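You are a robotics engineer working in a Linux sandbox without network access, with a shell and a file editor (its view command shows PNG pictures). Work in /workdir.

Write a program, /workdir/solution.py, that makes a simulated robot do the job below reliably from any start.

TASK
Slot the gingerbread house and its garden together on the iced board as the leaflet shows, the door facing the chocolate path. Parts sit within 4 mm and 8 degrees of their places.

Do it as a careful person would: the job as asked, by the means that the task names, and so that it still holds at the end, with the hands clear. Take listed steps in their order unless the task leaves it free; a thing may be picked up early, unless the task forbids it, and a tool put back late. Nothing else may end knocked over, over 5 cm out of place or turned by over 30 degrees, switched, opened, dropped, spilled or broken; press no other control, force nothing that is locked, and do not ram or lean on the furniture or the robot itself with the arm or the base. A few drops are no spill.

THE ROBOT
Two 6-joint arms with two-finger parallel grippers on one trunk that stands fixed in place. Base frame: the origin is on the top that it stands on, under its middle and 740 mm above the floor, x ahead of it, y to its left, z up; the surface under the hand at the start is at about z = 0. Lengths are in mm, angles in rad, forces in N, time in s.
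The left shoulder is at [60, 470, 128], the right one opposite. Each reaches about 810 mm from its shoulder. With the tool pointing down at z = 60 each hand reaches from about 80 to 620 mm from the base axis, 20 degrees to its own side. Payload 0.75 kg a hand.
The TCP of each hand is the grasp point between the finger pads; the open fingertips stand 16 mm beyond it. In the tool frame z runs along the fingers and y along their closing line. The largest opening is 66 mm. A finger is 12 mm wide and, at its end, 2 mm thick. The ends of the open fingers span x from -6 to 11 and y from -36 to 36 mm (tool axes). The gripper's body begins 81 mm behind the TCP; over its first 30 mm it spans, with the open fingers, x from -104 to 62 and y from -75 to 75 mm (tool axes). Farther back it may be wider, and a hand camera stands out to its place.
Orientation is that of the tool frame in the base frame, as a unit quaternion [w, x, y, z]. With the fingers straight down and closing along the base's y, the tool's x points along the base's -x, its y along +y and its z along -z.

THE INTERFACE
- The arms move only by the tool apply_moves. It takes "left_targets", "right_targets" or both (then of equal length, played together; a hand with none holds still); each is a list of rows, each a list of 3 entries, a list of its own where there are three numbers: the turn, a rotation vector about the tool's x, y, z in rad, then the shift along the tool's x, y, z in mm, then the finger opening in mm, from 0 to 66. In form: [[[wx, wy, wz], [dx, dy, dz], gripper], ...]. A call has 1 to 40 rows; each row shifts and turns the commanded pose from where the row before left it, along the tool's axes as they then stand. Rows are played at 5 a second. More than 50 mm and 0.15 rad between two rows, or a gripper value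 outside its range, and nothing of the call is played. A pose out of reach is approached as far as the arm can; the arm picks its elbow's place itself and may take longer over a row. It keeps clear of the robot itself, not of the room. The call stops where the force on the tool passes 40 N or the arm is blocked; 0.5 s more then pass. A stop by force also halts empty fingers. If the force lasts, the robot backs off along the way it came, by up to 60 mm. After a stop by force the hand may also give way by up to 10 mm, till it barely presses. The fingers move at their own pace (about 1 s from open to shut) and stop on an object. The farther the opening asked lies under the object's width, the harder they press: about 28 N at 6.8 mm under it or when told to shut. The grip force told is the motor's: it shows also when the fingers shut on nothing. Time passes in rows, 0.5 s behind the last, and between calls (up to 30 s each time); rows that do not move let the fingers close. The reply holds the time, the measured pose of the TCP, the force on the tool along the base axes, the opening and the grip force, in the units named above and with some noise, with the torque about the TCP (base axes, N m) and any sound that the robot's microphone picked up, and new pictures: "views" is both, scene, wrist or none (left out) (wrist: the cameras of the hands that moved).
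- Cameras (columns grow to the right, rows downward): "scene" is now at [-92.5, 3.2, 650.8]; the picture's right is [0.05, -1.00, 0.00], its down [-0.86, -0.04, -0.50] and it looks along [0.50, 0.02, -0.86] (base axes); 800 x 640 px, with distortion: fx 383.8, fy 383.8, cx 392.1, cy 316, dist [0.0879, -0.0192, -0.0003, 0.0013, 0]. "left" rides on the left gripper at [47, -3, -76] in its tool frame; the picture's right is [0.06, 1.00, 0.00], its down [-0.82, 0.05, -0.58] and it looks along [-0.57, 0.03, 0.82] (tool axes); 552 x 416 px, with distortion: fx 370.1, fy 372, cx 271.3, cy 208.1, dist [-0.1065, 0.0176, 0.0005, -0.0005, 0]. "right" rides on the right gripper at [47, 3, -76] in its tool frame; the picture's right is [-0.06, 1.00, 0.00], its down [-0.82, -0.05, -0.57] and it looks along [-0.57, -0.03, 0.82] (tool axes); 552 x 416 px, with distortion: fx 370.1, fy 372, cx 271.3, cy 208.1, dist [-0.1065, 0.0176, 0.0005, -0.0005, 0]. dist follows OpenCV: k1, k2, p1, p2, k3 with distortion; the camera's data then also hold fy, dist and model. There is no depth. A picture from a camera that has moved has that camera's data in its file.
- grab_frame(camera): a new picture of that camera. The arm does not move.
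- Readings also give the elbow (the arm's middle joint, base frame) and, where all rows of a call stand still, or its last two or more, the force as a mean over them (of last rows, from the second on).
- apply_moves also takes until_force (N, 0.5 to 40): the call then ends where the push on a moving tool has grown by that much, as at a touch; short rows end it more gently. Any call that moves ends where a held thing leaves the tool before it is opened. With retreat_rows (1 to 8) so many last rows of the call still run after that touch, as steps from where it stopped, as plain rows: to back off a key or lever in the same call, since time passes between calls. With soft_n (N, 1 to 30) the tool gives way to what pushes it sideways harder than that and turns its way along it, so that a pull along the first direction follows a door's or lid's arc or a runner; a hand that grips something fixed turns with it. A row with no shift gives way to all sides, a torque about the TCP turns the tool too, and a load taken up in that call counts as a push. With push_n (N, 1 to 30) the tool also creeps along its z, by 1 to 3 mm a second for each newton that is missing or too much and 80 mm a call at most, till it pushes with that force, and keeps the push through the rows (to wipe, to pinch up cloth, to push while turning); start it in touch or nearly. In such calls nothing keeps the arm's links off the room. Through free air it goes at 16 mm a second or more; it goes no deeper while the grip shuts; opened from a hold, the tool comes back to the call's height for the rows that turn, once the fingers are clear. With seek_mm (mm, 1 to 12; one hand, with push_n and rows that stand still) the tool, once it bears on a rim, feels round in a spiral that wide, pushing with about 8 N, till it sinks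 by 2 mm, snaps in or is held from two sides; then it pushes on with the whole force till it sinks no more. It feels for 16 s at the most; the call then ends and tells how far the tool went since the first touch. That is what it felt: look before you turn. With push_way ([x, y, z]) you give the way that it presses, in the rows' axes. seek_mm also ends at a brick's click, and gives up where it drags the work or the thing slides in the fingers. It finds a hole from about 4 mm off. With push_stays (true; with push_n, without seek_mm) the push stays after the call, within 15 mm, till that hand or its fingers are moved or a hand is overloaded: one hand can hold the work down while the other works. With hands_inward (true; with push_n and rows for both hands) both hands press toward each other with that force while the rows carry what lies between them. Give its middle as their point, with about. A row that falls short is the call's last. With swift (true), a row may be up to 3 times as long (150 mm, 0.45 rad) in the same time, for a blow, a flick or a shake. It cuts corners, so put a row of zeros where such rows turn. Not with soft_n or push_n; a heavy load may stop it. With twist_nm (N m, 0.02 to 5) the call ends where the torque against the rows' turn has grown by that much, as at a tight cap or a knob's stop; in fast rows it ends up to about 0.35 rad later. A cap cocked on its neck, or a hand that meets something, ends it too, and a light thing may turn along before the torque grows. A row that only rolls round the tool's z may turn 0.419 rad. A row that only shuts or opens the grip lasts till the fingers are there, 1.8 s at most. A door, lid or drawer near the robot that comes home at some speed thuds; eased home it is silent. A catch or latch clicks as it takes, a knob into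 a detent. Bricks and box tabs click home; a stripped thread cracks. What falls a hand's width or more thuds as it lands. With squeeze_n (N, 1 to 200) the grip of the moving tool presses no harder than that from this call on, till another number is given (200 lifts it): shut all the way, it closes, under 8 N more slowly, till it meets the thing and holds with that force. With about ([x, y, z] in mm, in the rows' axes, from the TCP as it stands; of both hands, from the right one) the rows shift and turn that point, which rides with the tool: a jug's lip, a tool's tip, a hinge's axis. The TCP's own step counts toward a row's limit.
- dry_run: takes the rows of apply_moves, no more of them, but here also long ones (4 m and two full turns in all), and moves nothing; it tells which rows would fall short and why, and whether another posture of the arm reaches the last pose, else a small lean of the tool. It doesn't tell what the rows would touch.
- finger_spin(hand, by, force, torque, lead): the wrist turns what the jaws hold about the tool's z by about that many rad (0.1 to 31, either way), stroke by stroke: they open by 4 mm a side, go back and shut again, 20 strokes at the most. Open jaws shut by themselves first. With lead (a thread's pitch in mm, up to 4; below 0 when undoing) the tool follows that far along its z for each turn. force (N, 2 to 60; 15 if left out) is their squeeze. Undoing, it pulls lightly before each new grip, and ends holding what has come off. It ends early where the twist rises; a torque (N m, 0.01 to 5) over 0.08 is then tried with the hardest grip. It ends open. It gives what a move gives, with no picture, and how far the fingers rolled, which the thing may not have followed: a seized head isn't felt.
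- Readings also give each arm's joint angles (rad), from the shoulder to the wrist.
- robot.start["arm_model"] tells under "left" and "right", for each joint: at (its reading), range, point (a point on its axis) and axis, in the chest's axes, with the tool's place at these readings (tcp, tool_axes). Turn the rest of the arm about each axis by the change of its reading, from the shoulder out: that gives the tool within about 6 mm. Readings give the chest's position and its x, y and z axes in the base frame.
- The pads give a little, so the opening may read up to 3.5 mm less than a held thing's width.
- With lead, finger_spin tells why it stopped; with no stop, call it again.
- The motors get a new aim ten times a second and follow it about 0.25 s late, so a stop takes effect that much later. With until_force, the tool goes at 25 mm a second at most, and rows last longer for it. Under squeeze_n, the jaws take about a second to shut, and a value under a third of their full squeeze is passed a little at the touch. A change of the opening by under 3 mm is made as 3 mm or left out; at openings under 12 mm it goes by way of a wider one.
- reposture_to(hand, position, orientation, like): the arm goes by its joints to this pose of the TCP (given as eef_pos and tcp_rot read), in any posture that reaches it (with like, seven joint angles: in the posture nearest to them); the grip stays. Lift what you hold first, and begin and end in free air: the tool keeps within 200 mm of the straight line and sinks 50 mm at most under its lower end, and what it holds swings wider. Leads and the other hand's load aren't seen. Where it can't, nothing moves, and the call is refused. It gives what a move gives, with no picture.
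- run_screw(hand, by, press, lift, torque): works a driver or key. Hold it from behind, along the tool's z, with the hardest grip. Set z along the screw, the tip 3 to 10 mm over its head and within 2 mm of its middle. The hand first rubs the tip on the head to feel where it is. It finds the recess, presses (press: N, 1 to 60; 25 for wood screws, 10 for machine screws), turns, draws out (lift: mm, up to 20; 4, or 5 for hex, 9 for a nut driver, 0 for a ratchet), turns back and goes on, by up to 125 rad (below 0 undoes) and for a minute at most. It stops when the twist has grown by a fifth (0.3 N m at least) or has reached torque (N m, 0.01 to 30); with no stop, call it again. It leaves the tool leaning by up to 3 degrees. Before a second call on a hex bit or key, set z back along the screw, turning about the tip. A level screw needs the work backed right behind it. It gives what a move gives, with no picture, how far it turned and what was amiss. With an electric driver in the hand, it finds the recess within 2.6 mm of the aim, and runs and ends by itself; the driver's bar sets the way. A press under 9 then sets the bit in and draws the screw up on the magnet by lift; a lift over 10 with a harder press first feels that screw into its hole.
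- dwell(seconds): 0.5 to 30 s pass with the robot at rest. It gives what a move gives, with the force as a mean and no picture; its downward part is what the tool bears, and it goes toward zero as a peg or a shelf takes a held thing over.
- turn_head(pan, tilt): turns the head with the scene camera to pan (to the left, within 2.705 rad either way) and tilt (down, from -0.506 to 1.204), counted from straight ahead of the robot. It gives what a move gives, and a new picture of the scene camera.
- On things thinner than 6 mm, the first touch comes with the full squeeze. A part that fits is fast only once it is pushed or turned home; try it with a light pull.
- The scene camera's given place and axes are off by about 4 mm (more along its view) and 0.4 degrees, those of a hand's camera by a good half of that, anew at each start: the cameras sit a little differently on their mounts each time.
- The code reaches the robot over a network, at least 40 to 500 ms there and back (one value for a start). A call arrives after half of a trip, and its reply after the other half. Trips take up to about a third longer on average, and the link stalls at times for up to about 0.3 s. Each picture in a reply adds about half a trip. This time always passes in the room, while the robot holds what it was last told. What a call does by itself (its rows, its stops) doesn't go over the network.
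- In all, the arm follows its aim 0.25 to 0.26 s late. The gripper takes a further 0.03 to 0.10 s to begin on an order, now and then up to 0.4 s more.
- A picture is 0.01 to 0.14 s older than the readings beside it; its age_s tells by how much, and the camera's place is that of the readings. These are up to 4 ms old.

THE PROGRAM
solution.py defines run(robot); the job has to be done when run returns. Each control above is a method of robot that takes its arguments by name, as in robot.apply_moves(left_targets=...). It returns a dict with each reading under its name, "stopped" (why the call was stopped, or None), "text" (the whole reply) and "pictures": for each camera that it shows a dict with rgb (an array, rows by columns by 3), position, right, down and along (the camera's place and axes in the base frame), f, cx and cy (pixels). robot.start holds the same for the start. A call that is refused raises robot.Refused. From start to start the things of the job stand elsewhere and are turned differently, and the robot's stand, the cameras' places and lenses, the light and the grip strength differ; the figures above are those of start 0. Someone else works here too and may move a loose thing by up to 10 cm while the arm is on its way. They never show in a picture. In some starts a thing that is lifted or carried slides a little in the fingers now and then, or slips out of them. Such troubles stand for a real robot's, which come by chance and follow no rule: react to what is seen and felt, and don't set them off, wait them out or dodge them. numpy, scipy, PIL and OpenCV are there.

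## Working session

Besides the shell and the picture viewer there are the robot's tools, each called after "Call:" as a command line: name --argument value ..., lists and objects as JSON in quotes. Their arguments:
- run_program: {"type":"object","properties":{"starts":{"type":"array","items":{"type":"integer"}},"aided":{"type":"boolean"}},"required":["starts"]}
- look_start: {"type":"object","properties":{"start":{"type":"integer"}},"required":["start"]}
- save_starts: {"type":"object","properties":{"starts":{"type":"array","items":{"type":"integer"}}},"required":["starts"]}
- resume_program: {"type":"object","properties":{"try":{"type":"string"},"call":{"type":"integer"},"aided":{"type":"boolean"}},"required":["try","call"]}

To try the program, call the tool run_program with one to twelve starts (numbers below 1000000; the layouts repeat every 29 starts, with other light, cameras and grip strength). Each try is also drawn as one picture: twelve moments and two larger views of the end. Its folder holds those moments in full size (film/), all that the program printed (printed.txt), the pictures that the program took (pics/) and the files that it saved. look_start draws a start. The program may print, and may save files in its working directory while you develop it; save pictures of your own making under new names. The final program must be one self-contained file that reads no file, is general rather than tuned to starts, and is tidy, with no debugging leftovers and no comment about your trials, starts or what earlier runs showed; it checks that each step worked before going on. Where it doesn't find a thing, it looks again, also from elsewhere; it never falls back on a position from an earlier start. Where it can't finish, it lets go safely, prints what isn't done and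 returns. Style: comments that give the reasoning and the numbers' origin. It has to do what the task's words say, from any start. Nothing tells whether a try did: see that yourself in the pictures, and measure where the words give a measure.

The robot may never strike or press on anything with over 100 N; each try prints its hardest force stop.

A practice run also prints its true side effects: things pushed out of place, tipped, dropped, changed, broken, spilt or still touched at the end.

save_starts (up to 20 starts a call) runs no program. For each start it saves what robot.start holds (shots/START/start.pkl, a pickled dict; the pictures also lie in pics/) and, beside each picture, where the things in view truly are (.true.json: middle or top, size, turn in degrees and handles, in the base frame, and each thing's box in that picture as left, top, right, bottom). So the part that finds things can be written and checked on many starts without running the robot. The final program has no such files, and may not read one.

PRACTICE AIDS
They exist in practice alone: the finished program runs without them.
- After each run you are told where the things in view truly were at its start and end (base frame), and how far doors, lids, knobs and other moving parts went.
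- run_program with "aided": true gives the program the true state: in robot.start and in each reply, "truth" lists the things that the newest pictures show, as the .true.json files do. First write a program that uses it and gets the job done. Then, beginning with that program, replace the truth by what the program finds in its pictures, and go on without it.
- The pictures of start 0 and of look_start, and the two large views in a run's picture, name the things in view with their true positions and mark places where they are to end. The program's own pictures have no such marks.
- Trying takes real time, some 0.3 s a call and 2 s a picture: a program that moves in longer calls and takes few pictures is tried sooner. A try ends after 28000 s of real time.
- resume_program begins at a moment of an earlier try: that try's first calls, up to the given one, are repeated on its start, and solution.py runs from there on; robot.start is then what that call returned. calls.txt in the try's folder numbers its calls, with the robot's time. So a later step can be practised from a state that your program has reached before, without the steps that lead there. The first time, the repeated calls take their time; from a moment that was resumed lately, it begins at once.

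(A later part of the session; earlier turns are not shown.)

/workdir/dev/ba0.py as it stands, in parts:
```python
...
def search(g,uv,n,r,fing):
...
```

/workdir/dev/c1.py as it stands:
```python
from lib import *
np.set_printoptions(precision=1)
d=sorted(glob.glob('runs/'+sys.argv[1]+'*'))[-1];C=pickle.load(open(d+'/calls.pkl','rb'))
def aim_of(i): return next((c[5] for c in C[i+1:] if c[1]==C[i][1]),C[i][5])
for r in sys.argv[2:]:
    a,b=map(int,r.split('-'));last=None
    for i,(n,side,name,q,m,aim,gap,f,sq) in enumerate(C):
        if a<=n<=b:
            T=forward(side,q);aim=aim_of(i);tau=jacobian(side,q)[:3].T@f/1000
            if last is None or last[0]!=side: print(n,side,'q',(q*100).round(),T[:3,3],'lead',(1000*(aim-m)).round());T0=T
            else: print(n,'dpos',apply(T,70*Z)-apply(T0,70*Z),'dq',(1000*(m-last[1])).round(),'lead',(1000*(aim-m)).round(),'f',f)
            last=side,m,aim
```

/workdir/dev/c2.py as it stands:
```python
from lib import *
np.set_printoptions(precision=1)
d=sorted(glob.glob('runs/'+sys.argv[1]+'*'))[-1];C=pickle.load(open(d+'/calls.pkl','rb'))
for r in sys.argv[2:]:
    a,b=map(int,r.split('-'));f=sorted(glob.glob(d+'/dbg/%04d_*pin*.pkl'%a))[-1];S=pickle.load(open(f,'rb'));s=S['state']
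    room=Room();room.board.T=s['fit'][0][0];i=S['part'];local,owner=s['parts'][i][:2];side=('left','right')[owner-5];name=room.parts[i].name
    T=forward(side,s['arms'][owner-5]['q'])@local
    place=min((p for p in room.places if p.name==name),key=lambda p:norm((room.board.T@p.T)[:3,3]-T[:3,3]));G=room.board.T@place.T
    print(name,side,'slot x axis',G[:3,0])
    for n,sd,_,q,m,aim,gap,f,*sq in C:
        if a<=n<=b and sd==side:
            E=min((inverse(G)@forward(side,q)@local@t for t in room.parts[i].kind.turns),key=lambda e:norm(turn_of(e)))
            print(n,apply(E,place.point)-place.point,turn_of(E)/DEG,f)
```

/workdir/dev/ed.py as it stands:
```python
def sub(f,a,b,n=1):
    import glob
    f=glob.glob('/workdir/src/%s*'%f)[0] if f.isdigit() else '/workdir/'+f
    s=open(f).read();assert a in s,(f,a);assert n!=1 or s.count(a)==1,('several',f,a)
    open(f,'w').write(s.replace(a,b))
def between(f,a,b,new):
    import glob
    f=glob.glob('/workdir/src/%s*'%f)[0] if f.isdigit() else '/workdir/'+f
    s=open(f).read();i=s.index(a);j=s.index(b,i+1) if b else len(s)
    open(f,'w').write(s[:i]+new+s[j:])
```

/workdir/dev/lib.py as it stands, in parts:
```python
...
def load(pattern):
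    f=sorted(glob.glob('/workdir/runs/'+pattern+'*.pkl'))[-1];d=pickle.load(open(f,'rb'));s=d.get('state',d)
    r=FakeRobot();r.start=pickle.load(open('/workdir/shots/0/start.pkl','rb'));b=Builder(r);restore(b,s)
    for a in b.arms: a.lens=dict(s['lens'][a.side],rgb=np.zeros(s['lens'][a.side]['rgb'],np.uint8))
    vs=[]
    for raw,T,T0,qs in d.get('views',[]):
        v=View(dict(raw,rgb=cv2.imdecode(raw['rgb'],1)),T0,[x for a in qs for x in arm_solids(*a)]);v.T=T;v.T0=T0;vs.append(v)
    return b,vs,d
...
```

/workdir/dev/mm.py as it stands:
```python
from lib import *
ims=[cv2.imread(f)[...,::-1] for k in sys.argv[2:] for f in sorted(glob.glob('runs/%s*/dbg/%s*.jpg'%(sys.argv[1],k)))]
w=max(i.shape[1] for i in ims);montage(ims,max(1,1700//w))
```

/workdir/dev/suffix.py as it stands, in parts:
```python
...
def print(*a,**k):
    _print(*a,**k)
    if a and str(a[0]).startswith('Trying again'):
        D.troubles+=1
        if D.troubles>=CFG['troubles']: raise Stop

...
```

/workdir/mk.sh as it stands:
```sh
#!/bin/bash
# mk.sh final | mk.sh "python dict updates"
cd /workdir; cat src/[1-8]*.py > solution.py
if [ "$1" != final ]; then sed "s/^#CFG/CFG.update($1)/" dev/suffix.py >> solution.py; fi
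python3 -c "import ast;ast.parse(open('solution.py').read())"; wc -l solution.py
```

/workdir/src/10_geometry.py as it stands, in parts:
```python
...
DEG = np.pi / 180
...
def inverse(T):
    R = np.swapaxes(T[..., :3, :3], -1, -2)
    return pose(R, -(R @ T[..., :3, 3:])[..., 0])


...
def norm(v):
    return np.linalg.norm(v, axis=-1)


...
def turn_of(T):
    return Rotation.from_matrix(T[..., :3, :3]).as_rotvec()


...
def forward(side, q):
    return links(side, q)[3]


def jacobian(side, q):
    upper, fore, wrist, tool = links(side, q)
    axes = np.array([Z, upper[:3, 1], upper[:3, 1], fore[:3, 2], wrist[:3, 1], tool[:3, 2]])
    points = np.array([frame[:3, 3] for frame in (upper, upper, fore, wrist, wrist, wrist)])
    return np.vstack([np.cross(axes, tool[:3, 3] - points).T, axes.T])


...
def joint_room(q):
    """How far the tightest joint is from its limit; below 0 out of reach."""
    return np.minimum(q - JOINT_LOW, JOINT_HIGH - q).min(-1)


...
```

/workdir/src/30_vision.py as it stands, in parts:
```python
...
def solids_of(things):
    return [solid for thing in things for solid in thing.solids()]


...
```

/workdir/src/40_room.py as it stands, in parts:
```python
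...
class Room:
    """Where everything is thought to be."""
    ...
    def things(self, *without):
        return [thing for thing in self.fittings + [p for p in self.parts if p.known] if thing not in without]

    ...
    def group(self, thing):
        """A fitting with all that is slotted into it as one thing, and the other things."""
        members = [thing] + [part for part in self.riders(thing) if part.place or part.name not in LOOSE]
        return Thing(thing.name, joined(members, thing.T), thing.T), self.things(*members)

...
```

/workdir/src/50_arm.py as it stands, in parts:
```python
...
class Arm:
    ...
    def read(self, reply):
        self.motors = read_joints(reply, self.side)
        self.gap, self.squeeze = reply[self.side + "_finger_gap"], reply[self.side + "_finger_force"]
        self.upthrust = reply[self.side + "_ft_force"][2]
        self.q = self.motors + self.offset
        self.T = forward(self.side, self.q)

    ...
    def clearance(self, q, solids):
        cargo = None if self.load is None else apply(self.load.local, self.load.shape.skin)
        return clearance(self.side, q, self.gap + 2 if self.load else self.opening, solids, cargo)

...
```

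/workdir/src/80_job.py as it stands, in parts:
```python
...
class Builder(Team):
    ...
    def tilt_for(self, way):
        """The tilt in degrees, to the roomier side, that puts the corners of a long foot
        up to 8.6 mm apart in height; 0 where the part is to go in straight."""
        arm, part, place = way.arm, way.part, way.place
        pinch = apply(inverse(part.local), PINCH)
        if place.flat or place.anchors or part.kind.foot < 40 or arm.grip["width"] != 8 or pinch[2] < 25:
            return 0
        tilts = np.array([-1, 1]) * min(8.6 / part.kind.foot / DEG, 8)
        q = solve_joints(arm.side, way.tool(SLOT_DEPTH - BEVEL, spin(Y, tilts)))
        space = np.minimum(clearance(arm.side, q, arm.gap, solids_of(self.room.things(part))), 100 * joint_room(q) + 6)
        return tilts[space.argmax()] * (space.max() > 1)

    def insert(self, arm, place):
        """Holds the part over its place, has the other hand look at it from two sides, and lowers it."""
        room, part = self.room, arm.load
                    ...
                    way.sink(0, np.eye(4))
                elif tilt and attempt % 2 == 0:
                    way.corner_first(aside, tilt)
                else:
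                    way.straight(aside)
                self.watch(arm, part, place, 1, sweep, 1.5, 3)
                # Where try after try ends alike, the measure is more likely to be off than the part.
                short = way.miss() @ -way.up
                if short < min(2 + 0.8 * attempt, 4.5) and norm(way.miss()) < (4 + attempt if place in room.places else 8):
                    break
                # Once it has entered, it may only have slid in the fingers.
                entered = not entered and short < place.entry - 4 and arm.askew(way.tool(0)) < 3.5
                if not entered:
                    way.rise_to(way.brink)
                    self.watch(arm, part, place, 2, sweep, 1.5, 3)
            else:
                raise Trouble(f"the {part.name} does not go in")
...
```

```bash
cd /workdir && ./py dev/c2.py 091_start144 1486-1505 1519-1536; ./py dev/c1.py 091_start144 1522-1535;  ./py dev/c1.py 091_start144 1488-1514 | cut -c1-170; ./py dev/mm.py 091_start144 1505 1509 1519
```

```text
fence right slot x axis [-1. -0. -0.]
1487 [-1.5 -0.6 23.7] [ 0.1  7.5 -0.5] [2.2, 24.0, -0.1]
1488 [-0.6 -0.9 23.2] [-0.   7.2 -0.5] [0.0, -8.0, -3.5]
1489 [-0.3 -0.6 15.3] [ 0.1  7.  -0.7] [-0.3, 4.8, 5.0]
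1490 [-1.6  0.5  9.9] [ 0.4  6.8 -0.7] [-0.8, -2.9, 2.6]
1491 [0.2 0.6 8.2] [ 0.8  6.8 -0.9] [0.5, -11.3, 0.5]
1492 [0.3 0.2 7.9] [ 0.8  6.8 -0.6] [2.1, 4.0, -3.8]
1493 [0.5 0.3 9.9] [ 0.6  6.9 -0.6] [3.4, 25.4, -1.4]
1494 [ 0.4  0.4 10. ] [ 0.7  6.8 -0.4] [0.0, -22.7, -0.8]
1495 [0.4 0.1 7. ] [ 0.3  5.6 -0.6] [3.0, 24.0, -1.2]
1496 [ 0.7 -0.2  9.8] [-0.   4.2 -0.3] [1.0, -5.8, -6.1]
1497 [0.4 0.6 4.3] [ 0.4  2.1 -0.5] [-2.1, -21.3, -0.8]
1498 [0.8 0.5 4.1] [ 0.2  0.1 -0.5] [1.0, 12.4, -4.7]
1499 [0.4 0.4 4.9] [ 0.2 -1.4 -0.5] [-0.5, -21.6, -1.0]
1500 [0.5 0.5 2.8] [ 0.5 -3.3 -0.5] [-1.4, -22.6, -2.8]
1501 [2.4 0.7 2.5] [ 0.3 -5.5 -0.5] [1.3, -3.7, -4.9]
1502 [ 2.6 -0.   0.7] [ 0.2 -5.6 -0.1] [1.9, 4.5, 6.1]
1503 [3.  0.6 1.2] [ 0.3 -5.7 -0.3] [0.0, -14.9, -5.3]
fence right slot x axis [-1. -0. -0.]
1520 [-0.4  1.6 24.3] [-0.2  7.7  0. ] [2.2, 25.8, -0.4]
1521 [ 0.7  2.4 22.8] [-0.1  7.5 -0.1] [-1.2, -14.3, -3.7]
1522 [-2.7  2.3 22.6] [-0.2  7.3 -0.4] [0.6, 3.1, 3.1]
1523 [-1.7  1.2 16.5] [-0.2  7.6  0.2] [1.9, 22.8, -0.6]
1524 [-1.9 -0.3  8.3] [-0.5  7.6  0.2] [-1.4, 4.4, 3.1]
1525 [-1.5  0.3  7.5] [-0.4  7.6  0.2] [4.3, 28.1, -1.4]
1526 [0.1 0.4 8.7] [-0.6  7.6  0.3] [4.3, 26.6, -2.4]
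1527 [0.2 0.6 8.9] [-0.7  7.6  0.1] [4.3, 29.5, -2.7]
1528 [0.3 0.7 9.1] [-0.7  7.7  0.1] [5.5, 29.7, -2.8]
1529 [0.4 0.8 9.2] [-0.7  7.7  0.1] [5.4, 23.8, -3.4]
1530 [0.4 0.6 9.2] [-0.3  6.4 -0.1] [0.1, -19.4, 0.9]
1531 [0.4 0.4 6. ] [-0.5  4.6 -0.1] [2.9, 25.1, 1.9]
1532 [1.2 1.6 5.9] [-0.5  2.2 -0.2] [-0.4, -16.9, -3.4]
1533 [1.4 1.3 5.6] [-0.3  0.7 -0.2] [-1.6, -18.3, -2.8]
1534 [2.1 1.1 4. ] [-0.5 -1.6 -0.2] [-0.5, -15.5, -3.9]
1535 [ 4.9  4.2 -2.5] [ 0.5 -3.9  0.5] [3.1, 18.0, 1.5]
1536 [ 4.9  4.7 -2.6] [ 0.6 -3.9  0.5] [-1.1, -14.3, -2.3]
1522 right q [149.  95.  64. -56. 149. 148.] [214.8 110.3  78.9] lead [ -0.  -2. -17.  -5.   6.   3.]
1523 dpos [-1.   1.3 -6. ] dq [  4.  -0.  23.  -7. -23.   8.] lead [  5. -57.   1. -11.  -2.   6.] f [1.9, 22.8, -0.6]
1524 dpos [ -0.8   2.9 -14.2] dq [ -0.   7.  14.  -1. -22.  13.] lead [-2. -8. -0. -1.  7. -2.] f [-1.4, 4.4, 3.1]
1525 dpos [ -1.2   2.3 -15. ] dq [ 1. -3.  8. -1. -3.  3.] lead [  7. -63.   6.  -1.   6.  -3.] f [4.3, 28.1, -1.4]
1526 dpos [ -2.9   2.3 -13.8] dq [ 3. -9. 14. -1. -6.  4.] lead [  5. -59.  -0.  -1.   9.  -5.] f [4.3, 26.6, -2.4]
1527 dpos [ -2.9   2.  -13.6] dq [ 0. -1.  2.  0. -0.  4.] lead [  7. -63.   8.  -2.   3.  -5.] f [4.3, 29.5, -2.7]
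1528 dpos [ -3.    1.9 -13.3] dq [ 0. -1.  1. -1. -0.  1.] lead [  8. -64.   9.  -1.   3.  -2.] f [5.5, 29.7, -2.8]
1529 dpos [ -3.1   1.8 -13.2] dq [ 0. -0.  0.  0.  0.  0.] lead [  8. -66.  12.  -2.   3.  -1.] f [5.4, 23.8, -3.4]
1530 dpos [ -3.4   1.8 -13.9] dq [ -8.  15. -38.  24.  23. -22.] lead [-2. -8. -3.  6.  1. -3.] f [0.1, -19.4, 0.9]
1531 dpos [ -4.    2.  -18.1] dq [-11.   3.  -6.  31.  -3. -12.] lead [ -3. -33. -13.  11.  12. -12.] f [2.9, 25.1, 1.9]
1532 dpos [ -5.6   0.7 -19.5] dq [-15.   1. -14.  43.  11. -22.] lead [  0.  -1. -21.   5.  15. -15.] f [-0.4, -16.9, -3.4]
1533 dpos [ -6.4   0.9 -20.6] dq [-10.  14. -34.  28.  20. -21.] lead [ -1.  -6. -14.  10.  11. -16.] f [-1.6, -18.3, -2.8]
1534 dpos [ -7.9   1.1 -23.3] dq [-14.   8. -21.  40.  10. -20.] lead [  1.  -5. -18.   6.  16. -15.] f [-0.5, -15.5, -3.9]
1535 dpos [-11.5  -2.2 -31. ] dq [-12.   6.  -0.  40.   7. -30.] lead [0. 0. 0. 0. 0. 0.] f [3.1, 18.0, 1.5]
1488 right q [152.  94.  70. -66. 145. 155.] [211.8 113.4  79. ] lead [ -0. -28.  -7.  -4.   2.  -2.]
1489 dpos [-0.4 -0.4 -8.1] dq [ -1.   8.   9.   3. -10.  12.] lead [ -5. -10.   4.  -3.  -4.  -1.] f [-0.3, 4.8, 5.0]
1490 dpos [  0.9  -1.6 -13.6] dq [-3.  4. 10.  2. -8.  1.] lead [-4. -8. -4. -2. -0. -2.] f [-0.8, -2.9, 2.6]
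1491 dpos [ -0.9  -2.  -15.3] dq [  3.  12. -17.   0.  14.  -2.] lead [  3. -17.   2.  -0.  -8.   1.] f [0.5, -11.3, 0.5]
1492 dpos [ -1.   -1.4 -15.5] dq [ 0. -0.  1. -0. -3. -3.] lead [  5. -56.  -9.   0.   1.   2.] f [2.1, 4.0, -3.8]
1493 dpos [ -1.2  -1.5 -13.6] dq [ 0. -6.  5. -0. -2.  2.] lead [  6. -53.  -5.   0.   0.  -3.] f [3.4, 25.4, -1.4]
1494 dpos [ -1.1  -1.4 -13.5] dq [-0. -2.  4.  0. -3. -2.] lead [  7.  -7. -14.  -0.   2.   1.] f [0.0, -22.7, -0.8]
1495 dpos [ -1.4  -1.2 -17.2] dq [-7. -1.  3. 21. -9. -1.] lead [  1. -62.  11.  -3.  -9.   1.] f [3.0, 24.0, -1.2]
1496 dpos [ -2.   -0.6 -15.3] dq [ -9. -10.   0.  26.  -4. -18.] lead [ -0. -53. -17.   4.   3.  -3.] f [1.0, -5.8, -6.1]
1497 dpos [ -2.3  -1.7 -22.2] dq [-13.  13. -21.  38.   9. -21.] lead [  2.  -8. -14.   2.   5.  -3.] f [-2.1, -21.3, -0.8]
1498 dpos [ -3.3  -1.6 -23.6] dq [-12.   0. -13.  37.   4. -20.] lead [  4. -57. -19.   0.   9.  -5.] f [1.0, 12.4, -4.7]
1499 dpos [ -3.4  -1.4 -23.8] dq [-10.   3. -18.  27.   9. -20.] lead [  4.  -4. -22.   7.  12.  -6.] f [-0.5, -21.6, -1.0]
1500 dpos [ -4.2  -1.6 -27. ] dq [-12.  15. -34.  36.  18. -26.] lead [  6. -13. -12.   8.   6.  -2.] f [-1.4, -22.6, -2.8]
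1501 dpos [ -6.8  -1.9 -28.6] dq [-11.  -1.  -8.  39.   5. -16.] lead [  5. -32. -24.   6.  12.  -6.] f [1.3, -3.7, -4.9]
1502 dpos [ -7.1  -1.  -30.4] dq [-0.  0.  5.  2. -8. -3.] lead [ 6. -6.  2. -1. -4.  2.] f [1.9, 4.5, 6.1]
1503 dpos [ -7.5  -1.7 -30. ] dq [-0. -1. -1.  2.  4.  1.] lead [  4. -31.  -7.  -0.  -2.  -2.] f [0.0, -14.9, -5.3]
1504 left q [-48.  44. 172. -87. 170. -18.] [288.3 179.  113.7] lead [  2. -39.  -2.  -6.  -1.  -4.]
1505 dpos [ 0.2 -0.2 -0.1] dq [ 1. -1.  2. -1. -3. -1.] lead [ -1. -21.  -8.   1.   3.   0.] f [3.8, -1.3, -1.3]
1506 right q [145.  97.  64. -44. 145. 143.] [217.3 113.4  56.2] lead [ -0. -29.  -7.   6.   5.  -2.]
1507 dpos [-0.4 -0.6  2.5] dq [-1. -3. -5.  5.  8. -0.] lead [  4. -29.  -5.  -3.  -4.  -1.] f [-1.7, -17.5, -3.0]
1508 left q [-48.  44. 173. -87. 170. -18.] [288.2 179.1 113.7] lead [ -1. -25.  -7.  -3.   7.  -2.]
1509 dpos [-0.1 -0.   0.1] dq [ 0. -0.  0. -0.  0.  2.] lead [ -0. -22.  -6.   0.  -0.  -3.] f [3.7, -2.4, -0.2]
1510 right q [144.  97.  61. -42. 148. 142.] [217.2 112.3  66.7] lead [  4. -55. -22.   1.   8.  -2.]
1511 dpos [-1.6 -0.2  4.1] dq [ 1. -7. -2.  4.  7.  0.] lead [ -0.   2. -40.  -3.  16. -10.] f [-1.6, -6.3, 0.1]
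1512 dpos [-1.6 -0.3  4. ] dq [-0.  0.  0.  0. -0.  0.] lead [ -2.   2. -44.   0.  22. -11.] f [-1.0, -3.3, 0.2]
1513 dpos [-2.4 -0.9  4.3] dq [ -0.   4. -10.   4.  10.  -3.] lead [ -3.   0. -29.  -3.   9.  -0.] f [-3.3, -23.9, -2.7]
1514 dpos [-1.2 -0.2  4.2] dq [ -1.  10. -18.  -1.   9.   1.] lead [ -4.  -3. -25.   1.   9.  -4.] f [-2.6, -23.1, -3.2]
```

View /workdir/tmp/m.png

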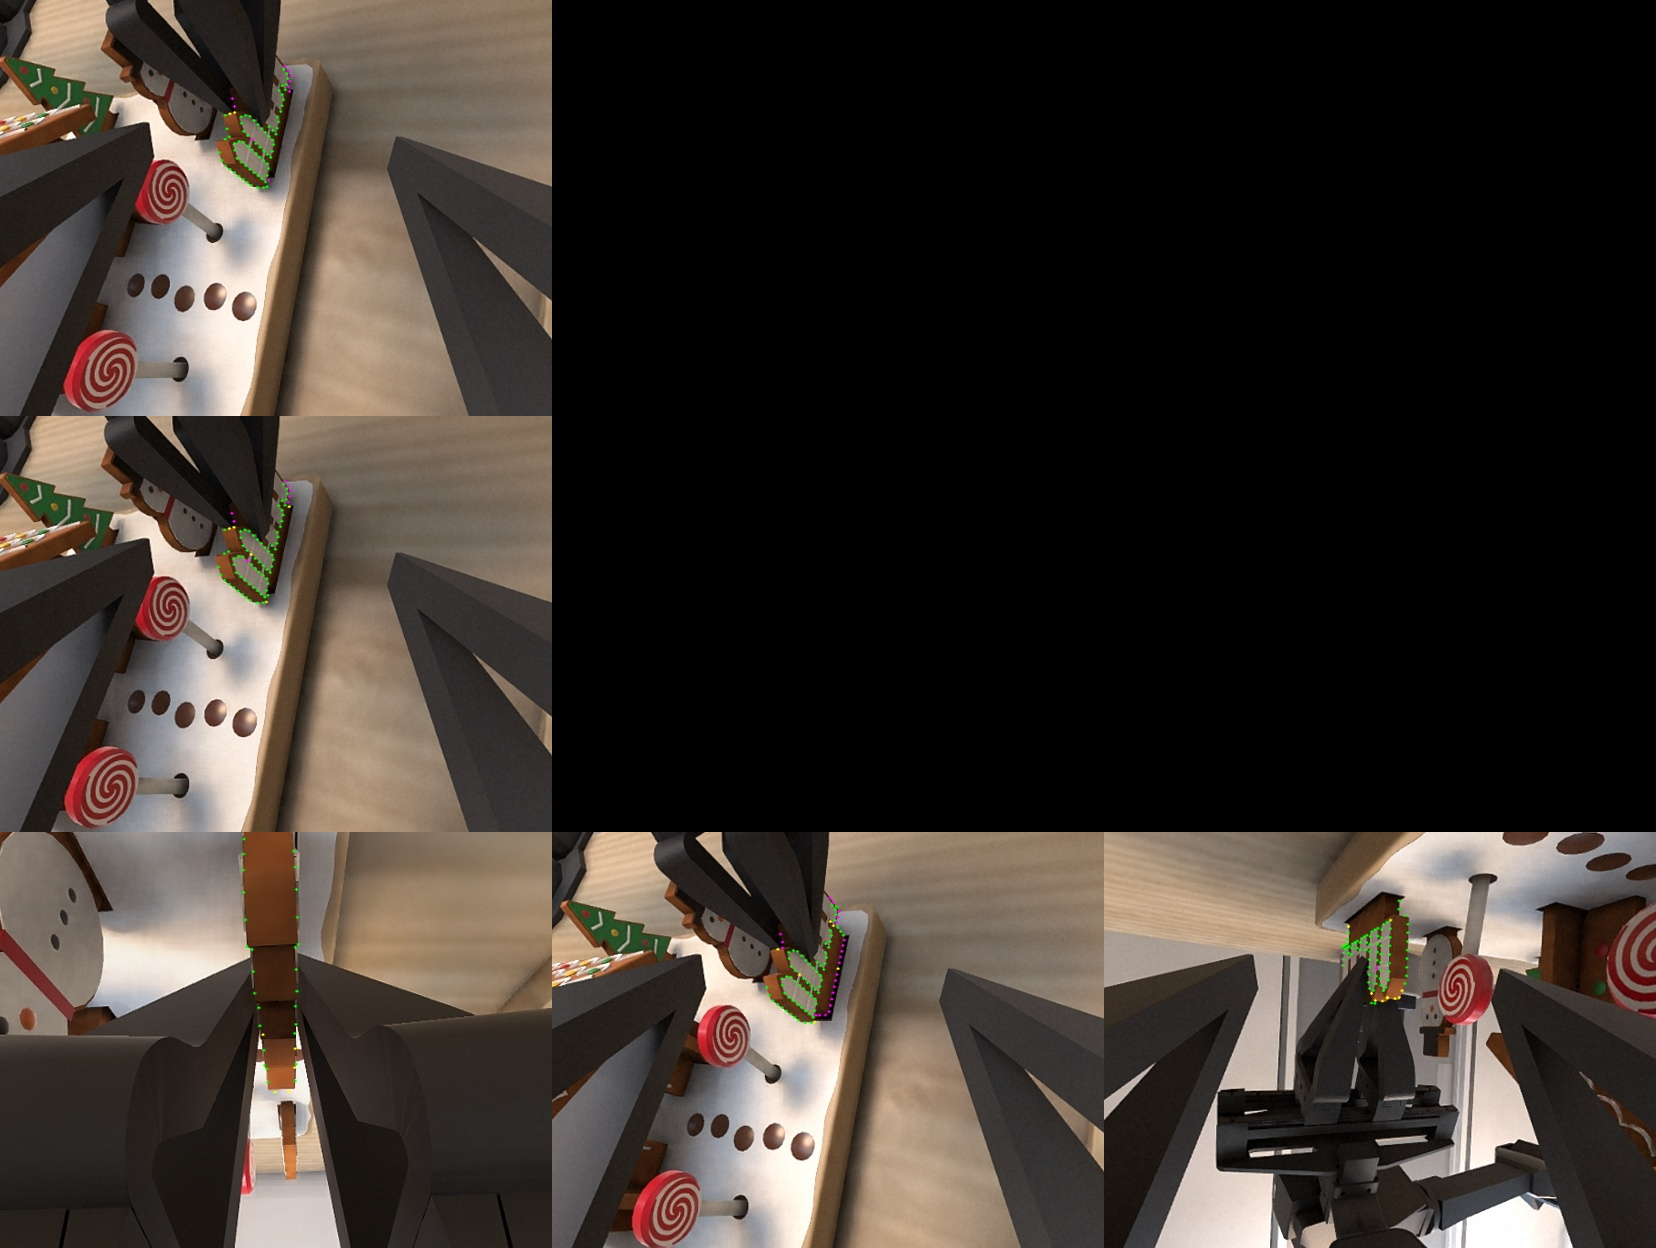

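```bash
cd /workdir && cat > dev/ins.py <<'EOF'
import re,glob,sys,collections
st=collections.defaultdict(list)
for r in sys.argv[1:]:
  for f in sorted(glob.glob('runs/%s*/printed.txt'%r)):
    cur=None
    for l in open(f):
        m=re.search(r'INSERT (\w+) ([a-z ]+) \[(.*)\]',l)
        if m:
            z=float(m.group(3).split()[2]);cur=[m.group(1)[0].upper()];st[m.group(2)].append((f.split('/')[1][9:],cur));continue
        if 'TAKE' in l or 'INSPECT' in l or 'overview' in l: cur=None
        if cur is None: continue
        if 'corner first' in l: cur.append('c')
        if ' open ' in l: cur.append('|')
        m=re.search(r'off goal \[(.*?)\].*miss ([\d.]+) ([\d.]+)',l)
        if m:
            z=float(m.group(1).split()[2])
            if len(cur)>1 or z<10: cur.append('%.1f'%z)
            else: cur.append('^')
for k,v in st.items():
    if k in sys.argv or True:
        many=[(s,c) for s,c in v if '|' not in c or len([x for x in c[:c.index('|')] if x not in 'c^LR'])>1]
        print(k,len(v),'retried',len(many),'; '.join(s+':'+' '.join(x for x in c if x!='^') for s,c in many))
EOF
python3 dev/ins.py 073 083 091
```

```text
lollipop 82 retried 10 59:R -3.4 -3.7 35.6 8.1 25.6 0.9 | 1.7; 66:R 2.2 15.9 2.1 17.0 2.1 16.7 2.1 15.7 2.1 16.4 2.2 17.4 |; 83:R 2.3 -0.1 | -0.2; 85:R 18.9 25.5 0.6 | 0.5; 94:R 3.4; 96:R 3.2 2.2 | 0.0; 98:L -0.9 -0.7 | -0.0; 136:R 2.0 17.8 7.7 18.0 1.4 | 1.1; 136:L; 142:R 0.8 2.3 25.9 0.3 | -0.3
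wall 50 retried 4 59:L c 2.1 -0.9 | -0.8; 59:L c 8.4 13.5 12.0 15.0 c 2.8 -0.6 | -0.6; 114:L c 5.5 28.1 6.4 24.2 c -0.7 | -0.9; 144:L c 4.3 0.8 | -0.8
window gable 25 retried 1 73:L 5.1 1.7 | -0.2
door gable 25 retried 0 
roof panel 67 retried 17 61:R -1.0 -0.8 25.2 0.8 | -1.5; 65:R -1.3 -1.2 26.0 -0.7 -0.2 25.7 -0.0 | 0.3; 65:R 8.7 7.8 20.0 9.2 7.0 19.7 8.7 7.4 21.3 |; 65:R -2.3 -1.8 23.8 6.1 7.2 22.3 6.4 7.0 22.8 |; 66:R -2.0 -2.0 23.5 -2.4 -3.0 -1.1 1.0 | 0.2; 69:R; 73:R -2.0 -3.0 23.3 -2.3 -2.3 26.1 1.0 | -0.5; 85:R 9.6 7.0 -0.3 | 0.2; 106:R -3.2 -3.3 | -1.3; 106:R 8.5 20.6 -1.2 -2.3 26.1 -1.7 | -0.0; 114:R 9.6 7.9 11.2 -2.0 | 0.1; 94:R 0.0 -0.3 27.2 -0.0 | 0.3; 94:R 0.1 -0.0 | 0.3; 134:R 10.0 8.4 22.3 7.3 7.6 26.2 -1.1 | 0.1; 140:R -1.9 -2.9 26.8 1.0 | -0.6; 142:R -1.1 -1.1 25.4 -0.3 | -0.3; 144:R -2.2 -2.2 26.2 2.1 | -0.5
chimney 27 retried 3 60:R 2.5 23.8 2.2 21.5 -1.0 | -1.5; 126:R -2.7 28.3 -2.1 18.3 0.8 | 1.0; 142:R 3.4 0.7 | -1.1
tree 62 retried 7 59:L 3.3 0.4 | 0.0; 60:R 3.5 -0.1 | 0.5; 61:L 2.2 1.4 | -0.2; 69:R 2.1 1.6 | 0.5; 73:L 5.9 -0.1 | -0.3; 85:L 11.4 13.0 1.0 | 0.5; 106:L 15.1 16.3 0.5 | -0.5
man 25 retried 1 144:L 2.1 1.9 | -0.0
snowman 25 retried 5 59:L 9.9 24.8 6.7 1.6 | -0.5; 66:L 9.9 25.5 0.4 | -0.4; 85:L 19.0 18.6 5.7 -0.1 | -0.2; 96:L 11.6 23.4 10.3 28.2 0.1 | -0.7; 126:L 5.5 1.2 | -0.9
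fence 59 retried 3 61:R c 2.8 1.2 | 0.4; 144:R c 8.1 25.0 0.8 | 0.3; 144:R c 2.5 3.0 11.3 c |
```

```bash
cd /workdir && cat > dev/c5.py <<'EOF'
from lib import *
import re
np.set_printoptions(precision=1)
name=sys.argv[2]
for d in sorted(glob.glob('runs/'+sys.argv[1]+'*')):
    C=pickle.load(open(d+'/calls.pkl','rb'));L=open(d+'/printed.txt').read().split('\n')
    for k,l in enumerate(L):
        if 'corner first' not in l or name not in L[k-2]: continue
        a=int(l.split()[0]);b=next(int(x.split()[0]) for x in L[k+1:] if ' pin ' in x or 'HARD' in x)
        S=pickle.load(open(sorted(glob.glob(d+'/dbg/%04d_*pin*.pkl'%a))[-1],'rb'));s=S['state']
        room=Room();room.board.T=s['fit'][0][0];i=S['part'];local,owner=s['parts'][i][:2];side=('left','right')[owner-5]
        T=forward(side,s['arms'][owner-5]['q'])@local
        place=min((p for p in room.places if p.name==name),key=lambda p:norm((room.board.T@p.T)[:3,3]-T[:3,3]));G=room.board.T@place.T
        R=[]
        for n,sd,_,q,m,aim,gap,f,*sq in C:
            if a<n<=b and sd==side:
                E=min((inverse(G)@forward(side,q)@local@t for t in room.parts[i].kind.turns),key=lambda e:norm(turn_of(e)))
                R.append((*E[:3,3],*turn_of(E)/DEG,*q,f[2]))
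        R=np.array(R);t0=R[R[:,2]<12.5][0,4];j=np.flatnonzero((R[:,2]<13)&(np.abs(R[:,4]-t0)>1))
        if not len(j): print(d[-3:],a,'no levelling');continue
        R=R[j[0]-1:];dq=R[-1,6:12]-R[0,6:12];J=jacobian(side,R[0,6:12])
        print(d[-3:],a,side[0],'q',(R[0,6:12]*100).round().astype(int),'sum|Jdq| %.0f'%(np.abs(dq)*norm(J[:3].T)).sum(),'y',R[:,1].min().round(1),R[:,1].max().round(1),'z',' '.join('%.0f'%z for z in R[:,2]),'fz %.0f'%R[:,12].max())
EOF
./py dev/c5.py 091 fence; cat src/10_geometry.py | sed -n 75,160p
```

```text
126 1516 l q [ -73   -6  262 -174   69  241] sum|Jdq| 189 y -0.2 0.5 z 9 7 8 8 7 6 6 5 4 3 3 3 1 -0 -0 -1 -1 -1 fz 10
126 1631 r q [123  28 175   4  97 -31] sum|Jdq| 257 y -1.1 0.3 z 10 10 8 8 7 6 5 5 4 3 2 1 0 0 fz 4
128 1257 r q [107  30 173   9  98 -54] sum|Jdq| 268 y -0.6 0.1 z 9 9 8 7 6 6 5 4 1 1 fz 5
128 1336 l q [-99  14 196 -16  86  68] sum|Jdq| 225 y -0.5 0.4 z 10 10 8 8 6 6 5 4 2 1 0 fz 6
128 1435 r q [107  30 173   9  99 -54] sum|Jdq| 264 y -1.0 0.2 z 9 8 8 7 7 6 5 4 2 0 -0 fz 6
132 1436 r q [129  23 183   6  94 -32] sum|Jdq| 251 y -0.4 0.3 z 10 9 8 6 6 5 5 4 1 -0 -0 fz 5
132 1516 l q [-124    3  211   -4   86   36] sum|Jdq| 218 y -0.1 0.4 z 9 10 9 7 7 6 5 4 2 0 0 fz 8
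132 1599 r q [129  23 184   6  92 -31] sum|Jdq| 263 y -0.4 0.4 z 11 9 8 7 7 6 6 4 2 1 0 -0 fz 7
134 1273 r q [ 90  54 133  12 133 113] sum|Jdq| 208 y 0.2 1.2 z 10 8 8 8 7 6 6 5 5 3 1 1 1 fz 7
134 1348 r q [150  43 153 -25 124 183] sum|Jdq| 134 y -0.5 0.3 z 10 8 7 7 6 5 5 4 3 2 1 0 0 fz 6
136 1523 r q [129  23 183   5  94 -30] sum|Jdq| 256 y -0.6 0.2 z 10 9 8 7 7 6 5 5 2 1 1 1 fz 6
136 1639 l q [-124    2  211   -5   86   36] sum|Jdq| 216 y -0.6 0.4 z 10 10 9 8 7 6 5 4 3 1 -0 -0 fz 8
136 1731 r q [129  23 184   5  92 -29] sum|Jdq| 267 y -0.7 -0.2 z 10 10 8 7 7 6 5 4 1 0 0 fz 8
140 1474 r q [116  28 178  11  86 -42] sum|Jdq| 264 y -0.4 0.1 z 10 10 7 7 6 6 6 5 3 1 1 1 1 1 fz 5
140 1554 l q [-103    9  203   -9   91   63] sum|Jdq| 222 y -0.4 0.3 z 11 8 7 7 6 6 5 4 2 -0 0 fz 6
140 1701 r q [115  28 176  12  87 -43] sum|Jdq| 263 y -0.5 0.2 z 10 10 9 8 7 6 6 4 1 1 fz 4
142 1448 r q [111  27 178  15  88 -57] sum|Jdq| 259 y -0.6 0.1 z 10 10 8 7 7 6 5 4 2 0 0 fz 8
142 1526 l q [-105   11  201   -9   90   53] sum|Jdq| 226 y -0.2 0.2 z 8 9 8 7 7 6 5 4 3 1 -0 -0 fz 7
142 1618 r q [110  25 182  18  83 -59] sum|Jdq| 262 y -0.6 0.3 z 10 9 7 7 6 5 5 4 1 0 0 fz 7
144 1287 r q [143 100  54 -43 152 140] sum|Jdq| 235 y -1.6 -0.6 z 14 11 11 10 9 8 6 6 6 6 6 fz 13
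144 1404 l q [-73  68 110 -10 149 -75] sum|Jdq| 308 y -0.0 1.2 z 10 9 9 7 7 6 6 6 3 1 1 1 fz 6
144 1486 r q [152  95  71 -66 144 156] sum|Jdq| 139 y -0.2 0.7 z 10 7 10 4 4 5 3 3 1 1 fz 6
144 1519 r q [149  94  70 -57 144 151] sum|Jdq| 165 y 0.4 4.2 z 9 9 6 6 6 4 -2 fz 2

def unit(v):
    return v / (norm(v)[..., None] + 1e-12)


def turn_of(T):
    return Rotation.from_matrix(T[..., :3, :3]).as_rotvec()


def axes_from(z, x):
    """The orientation with its z along z and its x toward x."""
    z = unit(np.asarray(z, float))
    y = unit(np.cross(z, x))
    return np.stack(np.broadcast_arrays(np.cross(y, z), y, z), -1)


def grid(*ranges):
    return np.stack(np.meshgrid(*ranges, indexing="ij"), -1).reshape(-1, len(ranges)).astype(float)


# --------------------------------------------------------------------------- kinematics
# The figures are those of robot.start["arm_model"]. Joint angles are kept in the right
# arm's sense for both arms: waist, shoulder, elbow, forearm roll, wrist pitch, wrist roll.

SHOULDER = {"left": np.array([60., 470, 128]), "right": np.array([60., -470, 128])}
JOINT_SIGN = {"left": np.array([-1, 1, 1, -1, 1, -1]), "right": np.ones(6)}
UPPER_ARM, FOREARM, HAND = np.array([59.55, 0, 300]), 300., 200.
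# Well inside the joints' ranges, and away from a straight elbow (0.2)
# and a straight wrist (0), where the robot's own solver would differ.
JOINT_LOW = np.array([-1.9, -0.8, 0.5, -2.85, 0.3, -2.9])
JOINT_HIGH = np.array([1.9, 1.1, 2.75, 2.85, 2.14, 2.9])


def links(side, q):
    """The frames of the upper arm, the forearm, the wrist and the tool, each with z along the link."""
    q = np.moveaxis(q, -1, 0)
    upper = pose(rot(Z, q[0]) @ rot(Y, q[1]), SHOULDER[side])
    fore = upper @ pose(rot(Y, q[2]) @ rot(Z, q[3]), UPPER_ARM)
    wrist = fore @ pose(rot(Y, q[4]), FOREARM * Z)
    return upper, fore, wrist, wrist @ pose(rot(Z, q[5]), HAND * Z)


def forward(side, q):
    return links(side, q)[3]


def jacobian(side, q):
    upper, fore, wrist, tool = links(side, q)
    axes = np.array([Z, upper[:3, 1], upper[:3, 1], fore[:3, 2], wrist[:3, 1], tool[:3, 2]])
    points = np.array([frame[:3, 3] for frame in (upper, upper, fore, wrist, wrist, wrist)])
    return np.vstack([np.cross(axes, tool[:3, 3] - points).T, axes.T])


def solve_joints(side, T):
    """The elbow-up joint angles for a tool pose; for one that is too far the elbow comes out straight."""
    d = T[..., :3, 3] - HAND * T[..., :3, 2] - SHOULDER[side]
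    upper, crook = norm(UPPER_ARM), np.arctan2(UPPER_ARM[0], UPPER_ARM[2])
    bend = np.arccos(np.clip((norm(d) ** 2 - upper ** 2 - FOREARM ** 2) / (2 * upper * FOREARM), -1, 1))
    waist, elbow = np.arctan2(d[..., 1], d[..., 0]), bend + crook
    shoulder = (np.arctan2(norm(d[..., :2]), d[..., 2]) - crook
                - np.arctan2(FOREARM * np.sin(bend), upper + FOREARM * np.cos(bend)))
    M = rot(Y, -shoulder - elbow) @ rot(Z, -waist) @ T[..., :3, :3]
    return np.stack([waist, shoulder, elbow, np.arctan2(M[..., 1, 2], M[..., 0, 2]),
                     np.arccos(np.clip(M[..., 2, 2], -1, 1)), np.arctan2(M[..., 2, 1], -M[..., 2, 0])], -1)


def joint_room(q):
    """How far the tightest joint is from its limit; below 0 out of reach."""
    return np.minimum(q - JOINT_LOW, JOINT_HIGH - q).min(-1)


def read_tool(reply, side):
    w, x, y, z = reply[side + "_tcp_rot"]
    return pose(Rotation.from_quat([x, y, z, w]).as_matrix(), reply[side + "_eef_pos"])


def read_joints(reply, side):
    """The motors' angles. Each reading is rounded, so angles and tool pose are blended by their steps."""
    q = np.delete(reply[side + "_joint angles"], 2) * JOINT_SIGN[side]
    told, T = read_tool(reply, side), forward(side, q)
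    weight = 1 / np.repeat([0.06, 0.0006, 0.0008], [3, 3, 6])
    gap = np.r_[told[:3, 3] - T[:3, 3], turn_of(told @ inverse(T)), np.zeros(6)]
    rows = np.vstack([jacobian(side, q), np.eye(6)])
    return q + np.linalg.lstsq(rows * weight[:, None], gap * weight, rcond=None)[0]
```

```bash
cd /workdir && cat > tmp/e.py <<'EOF'
from ed import *
sub('80','''        space = np.minimum(clearance(arm.side, q, arm.gap, solids_of(self.room.things(part))), 100 * joint_room(q) + 6)
        return tilts[space.argmax()] * (space.max() > 1)
''','''        space = np.minimum(clearance(arm.side, q, arm.gap, solids_of(self.room.things(part))), 100 * joint_room(q) + 6)
        # Near a straight elbow or wrist, joints have to undo each other's moves, and the foot would lurch in the slot.
        space *= (q[:, 2] > 1) & (q[:, 4] > 0.55)
        return tilts[space.argmax()] * (space.max() > 1)
''')
sub('80','short < min(2 + 0.8 * attempt, 4.5)','short < min(2 + 2 * attempt, 4.5)')
EOF
./py tmp/e.py; grep -B9 -A14 "Trying" runs/091_start136/printed.txt | grep -v fitting | cut -c1-200;  grep -B5 -A10 -m1 "Trying" runs/091_start134/printed.txt | grep -v fitting| cut -c1-200;  grep -B5 -A16 -m1 "Trying" runs/091_start144/printed.txt | grep -v fitting| cut -c1-200
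```

```text
1164 1868 1198s   measured 0.65/41 0.64/101 board 0.98/33 0.97/108 off goal [ 0.1  0.8 -0.8] [ 0.2 -0.1 -0.5] miss 1.1 0.6 cams 0.5 0.8
1165 1870 1199s  overview sno 0.30/66
1165 1870 1201s  route lollipop left 5.3 [ 2.  6. 33.] w6 z[-0.2 -0.8 -0.5] b30  2s
1165 1870 1203s  route lollipop left 5.9 [ 0.  6. 58.] w30 z[-0.3 -0.7 -0.7] b24  2s
1165 1870 1203s  TAKE left lollipop [ 2.  6. 33.] w6 z[-0.2 -0.8 -0.5] b30
1171 1887 1210s   pin lollipop True 0.95/50 moved [ 0.2  1.1 -0.3] [-1.2 -0.1  0.2] 
1183 1898 1216s   slide left 31 in 10, short 8.6, aside 0.7 f [-2.1, 12.8, 4.4]
1232 1968 1244s   GRASP left w6.5 in 49: from 8.2 to 0.0/26
1235 1972 1246s   open left from 0.0/26 to 13.9/0
Trying again: the fingers missed the lollipop.
1242 1978 1248s  RECOVER
1245 1987 1256s   overview doo 0.38/96 lol 0.32/97
1245 1987 1259s  route lollipop left 5.7 [ 2.  6. 33.] w6 z[-0.2 -0.8 -0.5] b30  2s
1245 1987 1260s  route lollipop left 5.9 [ 0.  6. 58.] w30 z[-0.3 -0.7 -0.7] b24  1s
1245 1987 1260s  TAKE left lollipop [ 2.  6. 33.] w6 z[-0.2 -0.8 -0.5] b30
1247 1998 1265s   pin lollipop True 0.95/57 moved [ 0.5 -0.7 -0. ] [ 0.2 -0.2 -6.5] 
--
1322 2103 1324s    pin lollipop True  moved [ 0.4  0.3 -0. ] [-0.2  0.6  0.4] 
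1322 2103 1324s   measured 0.80/76 0.56/60 board 0.96/54 0.99/125 off goal [-0.3  0.4 -0.3] [-0.   0.8 -1.4] miss 0.6 1.6 cams 0.8 0.9
1323 2104 1325s  overview
1323 2104 1340s  route lollipop left 10.6 [ 0.  6. 58.] w30 z[-0.  -0.7 -0.7] b24 ('via', False, array([193.3,   0.4,  14. ])) 14s
1323 2104 1340s  TAKE left lollipop [ 0.  6. 58.] w30 z[-0.  -0.7 -0.7] b24
1330 2141 1355s   pin lollipop True 0.85/88 moved [-1.7 -2.1  0.5] [0.6 0.2 0.1] 
1347 2157 1361s   slide left 37 in 14, short 1.5, aside 0.7 f [10.8, -4.3, 2.0]
1350 2162 1363s   GRASP left w30.0 in 3: from 47.3 to 28.2/6
1359 2170 1368s  INSERT left lollipop [ 36. -75.  14.]
Trying again: the left arm finds no clear way.
1359 2170 1374s  RECOVER
1366 2194 1393s   in hand True [-0.  -2.2  2.2] [-0.1  0.2 -0.8]
1368 2201 1399s   overview doo 0.38/96
1368 2201 1411s  route lollipop left 6.7 [ 0.  6. 58.] w30 z[-0.  -0.7 -0.7] b24 ('via', False, array([193.3,   0.4,  14. ])) 11s
1368 2201 1411s  INSERT left lollipop [ 36. -75.  14.]
1374 2234 1431s    pin lollipop True  moved [-1.   1.   2.7] [ 0.3 -0.4 -0.3] 
1060 2010 1167s  route lollipop right 9.4 [ 0.  5. 33.] w6 z[-0.  -1.  -0.3] b18 ('via', False, array([205.8, -18.6,  14. ])) 31s
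1060 2010 1170s  route lollipop right 1.9 [ 0.  0. 60.] w9 z[ 0.5 -0.  -0.9] b36  3s
1060 2010 1170s  TAKE right lollipop [ 0.  0. 60.] w9 z[ 0.5 -0.  -0.9] b36
1065 2048 1181s   pin lollipop False 0.22/34 moved [ 0. -0.  0.] [-0.  0.  0.] 
1065 2048 1181s   LOSE lollipop
Trying again: the lollipop is not where it was.
1065 2048 1181s  RECOVER
1069 2062 1189s   overview
 460  725  508s  overview
 460  725  508s  route roof panel right 2.0 [50.  0. 17.] w20 z[ 0.  0. -1.] b30  1s
 460  725  508s  TAKE right roof panel [50.  0. 17.] w20 z[ 0.  0. -1.] b30
 462  731  511s   pin roof panel False 0.01/262 moved [-0.  0. -0.] [0. 0. 0.] 
 462  731  511s   LOSE roof panel
Trying again: the roof panel is not where it was.
 462  731  511s  RECOVER
 466  746  518s   overview
 466  746  518s   identify at [ 338.4 -387.7   15. ]
 473  765  528s    find roof panel 0.77 [ 338.3 -382.4   31.1]  2s
 473  765  531s    find lollipop 0.33 [ 345.8 -404.5   32.1]  3s
 473  765  531s   identify at [ 455.2 -202.4   15. ]
 477  786  543s    find lollipop 0.83 [ 459.1 -186.3    4.8]  2s
 477  786  543s  route roof panel right 1.8 [50.  0. 17.] w20 z[ 0.  0. -1.] b30  1s
```

```bash
cd /workdir && for f in runs/*/printed.txt; do n=$(grep -c INSERT $f); if [ $n -gt 0 ]; then s=$(grep -E "!!.*left the tool" $f | grep -v "stopped (" | cut -c1-14,100-170 | tr '\n' ';'); c=$(grep -c -E "in hand" $f);  [ -n "$s" -o $c -gt 0 ] && echo "$(dirname $f) ins=$n inhand=$c $s"; fi; done; cat runs/*/printed.txt | grep -c TAKE; ls runs | wc -l
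```

```text
runs/031_start0 ins=5 inhand=0  274  578  344ded pose is now the measured one ['heard: crash'] [0.5, -0.3, 0.0];
runs/053_start0 ins=14 inhand=2 
runs/058_start3 ins=26 inhand=3 1324 1970 1149ed pose is now the measured one ['heard: crash'] [0.9, -0.8, 0.9];
runs/058_start7 ins=11 inhand=1 
runs/073_start65 ins=7 inhand=2 
runs/073_start66 ins=16 inhand=1 
runs/073_start69 ins=16 inhand=1 
runs/073_start85 ins=17 inhand=0  719 1169 2038ded pose is now the measured one ['heard: thud'] [0.3, 0.7, 1.1];
runs/082_start65 ins=1 inhand=1 
runs/083_start109 ins=20 inhand=1 1529 3011 1833ded pose is now the measured one [] [-1.4, -2.1, 0.8];1903 3716 2217d pose is now the measured one [] [-2.4, 0.6, -1.3];
runs/083_start94 ins=20 inhand=1 
runs/083_start98 ins=21 inhand=0  743 1226  697ded pose is now the measured one [] [-2.2, -1.7, -1.1];
runs/091_start136 ins=21 inhand=1 
runs/091_start144 ins=18 inhand=0 1535 2302 1539ded pose is now the measured one ['heard: crash'] [3.1, 18.0, 1.5];
627
128
```

```bash
cd /workdir && ./mk.sh "verbose=0,troubles=9"; df -h /workdir | tail -1; du -sh runs
```

```text
2533 solution.py
/dev/vda        252G  8.3G   73G  11% /
6.7G	runs
```

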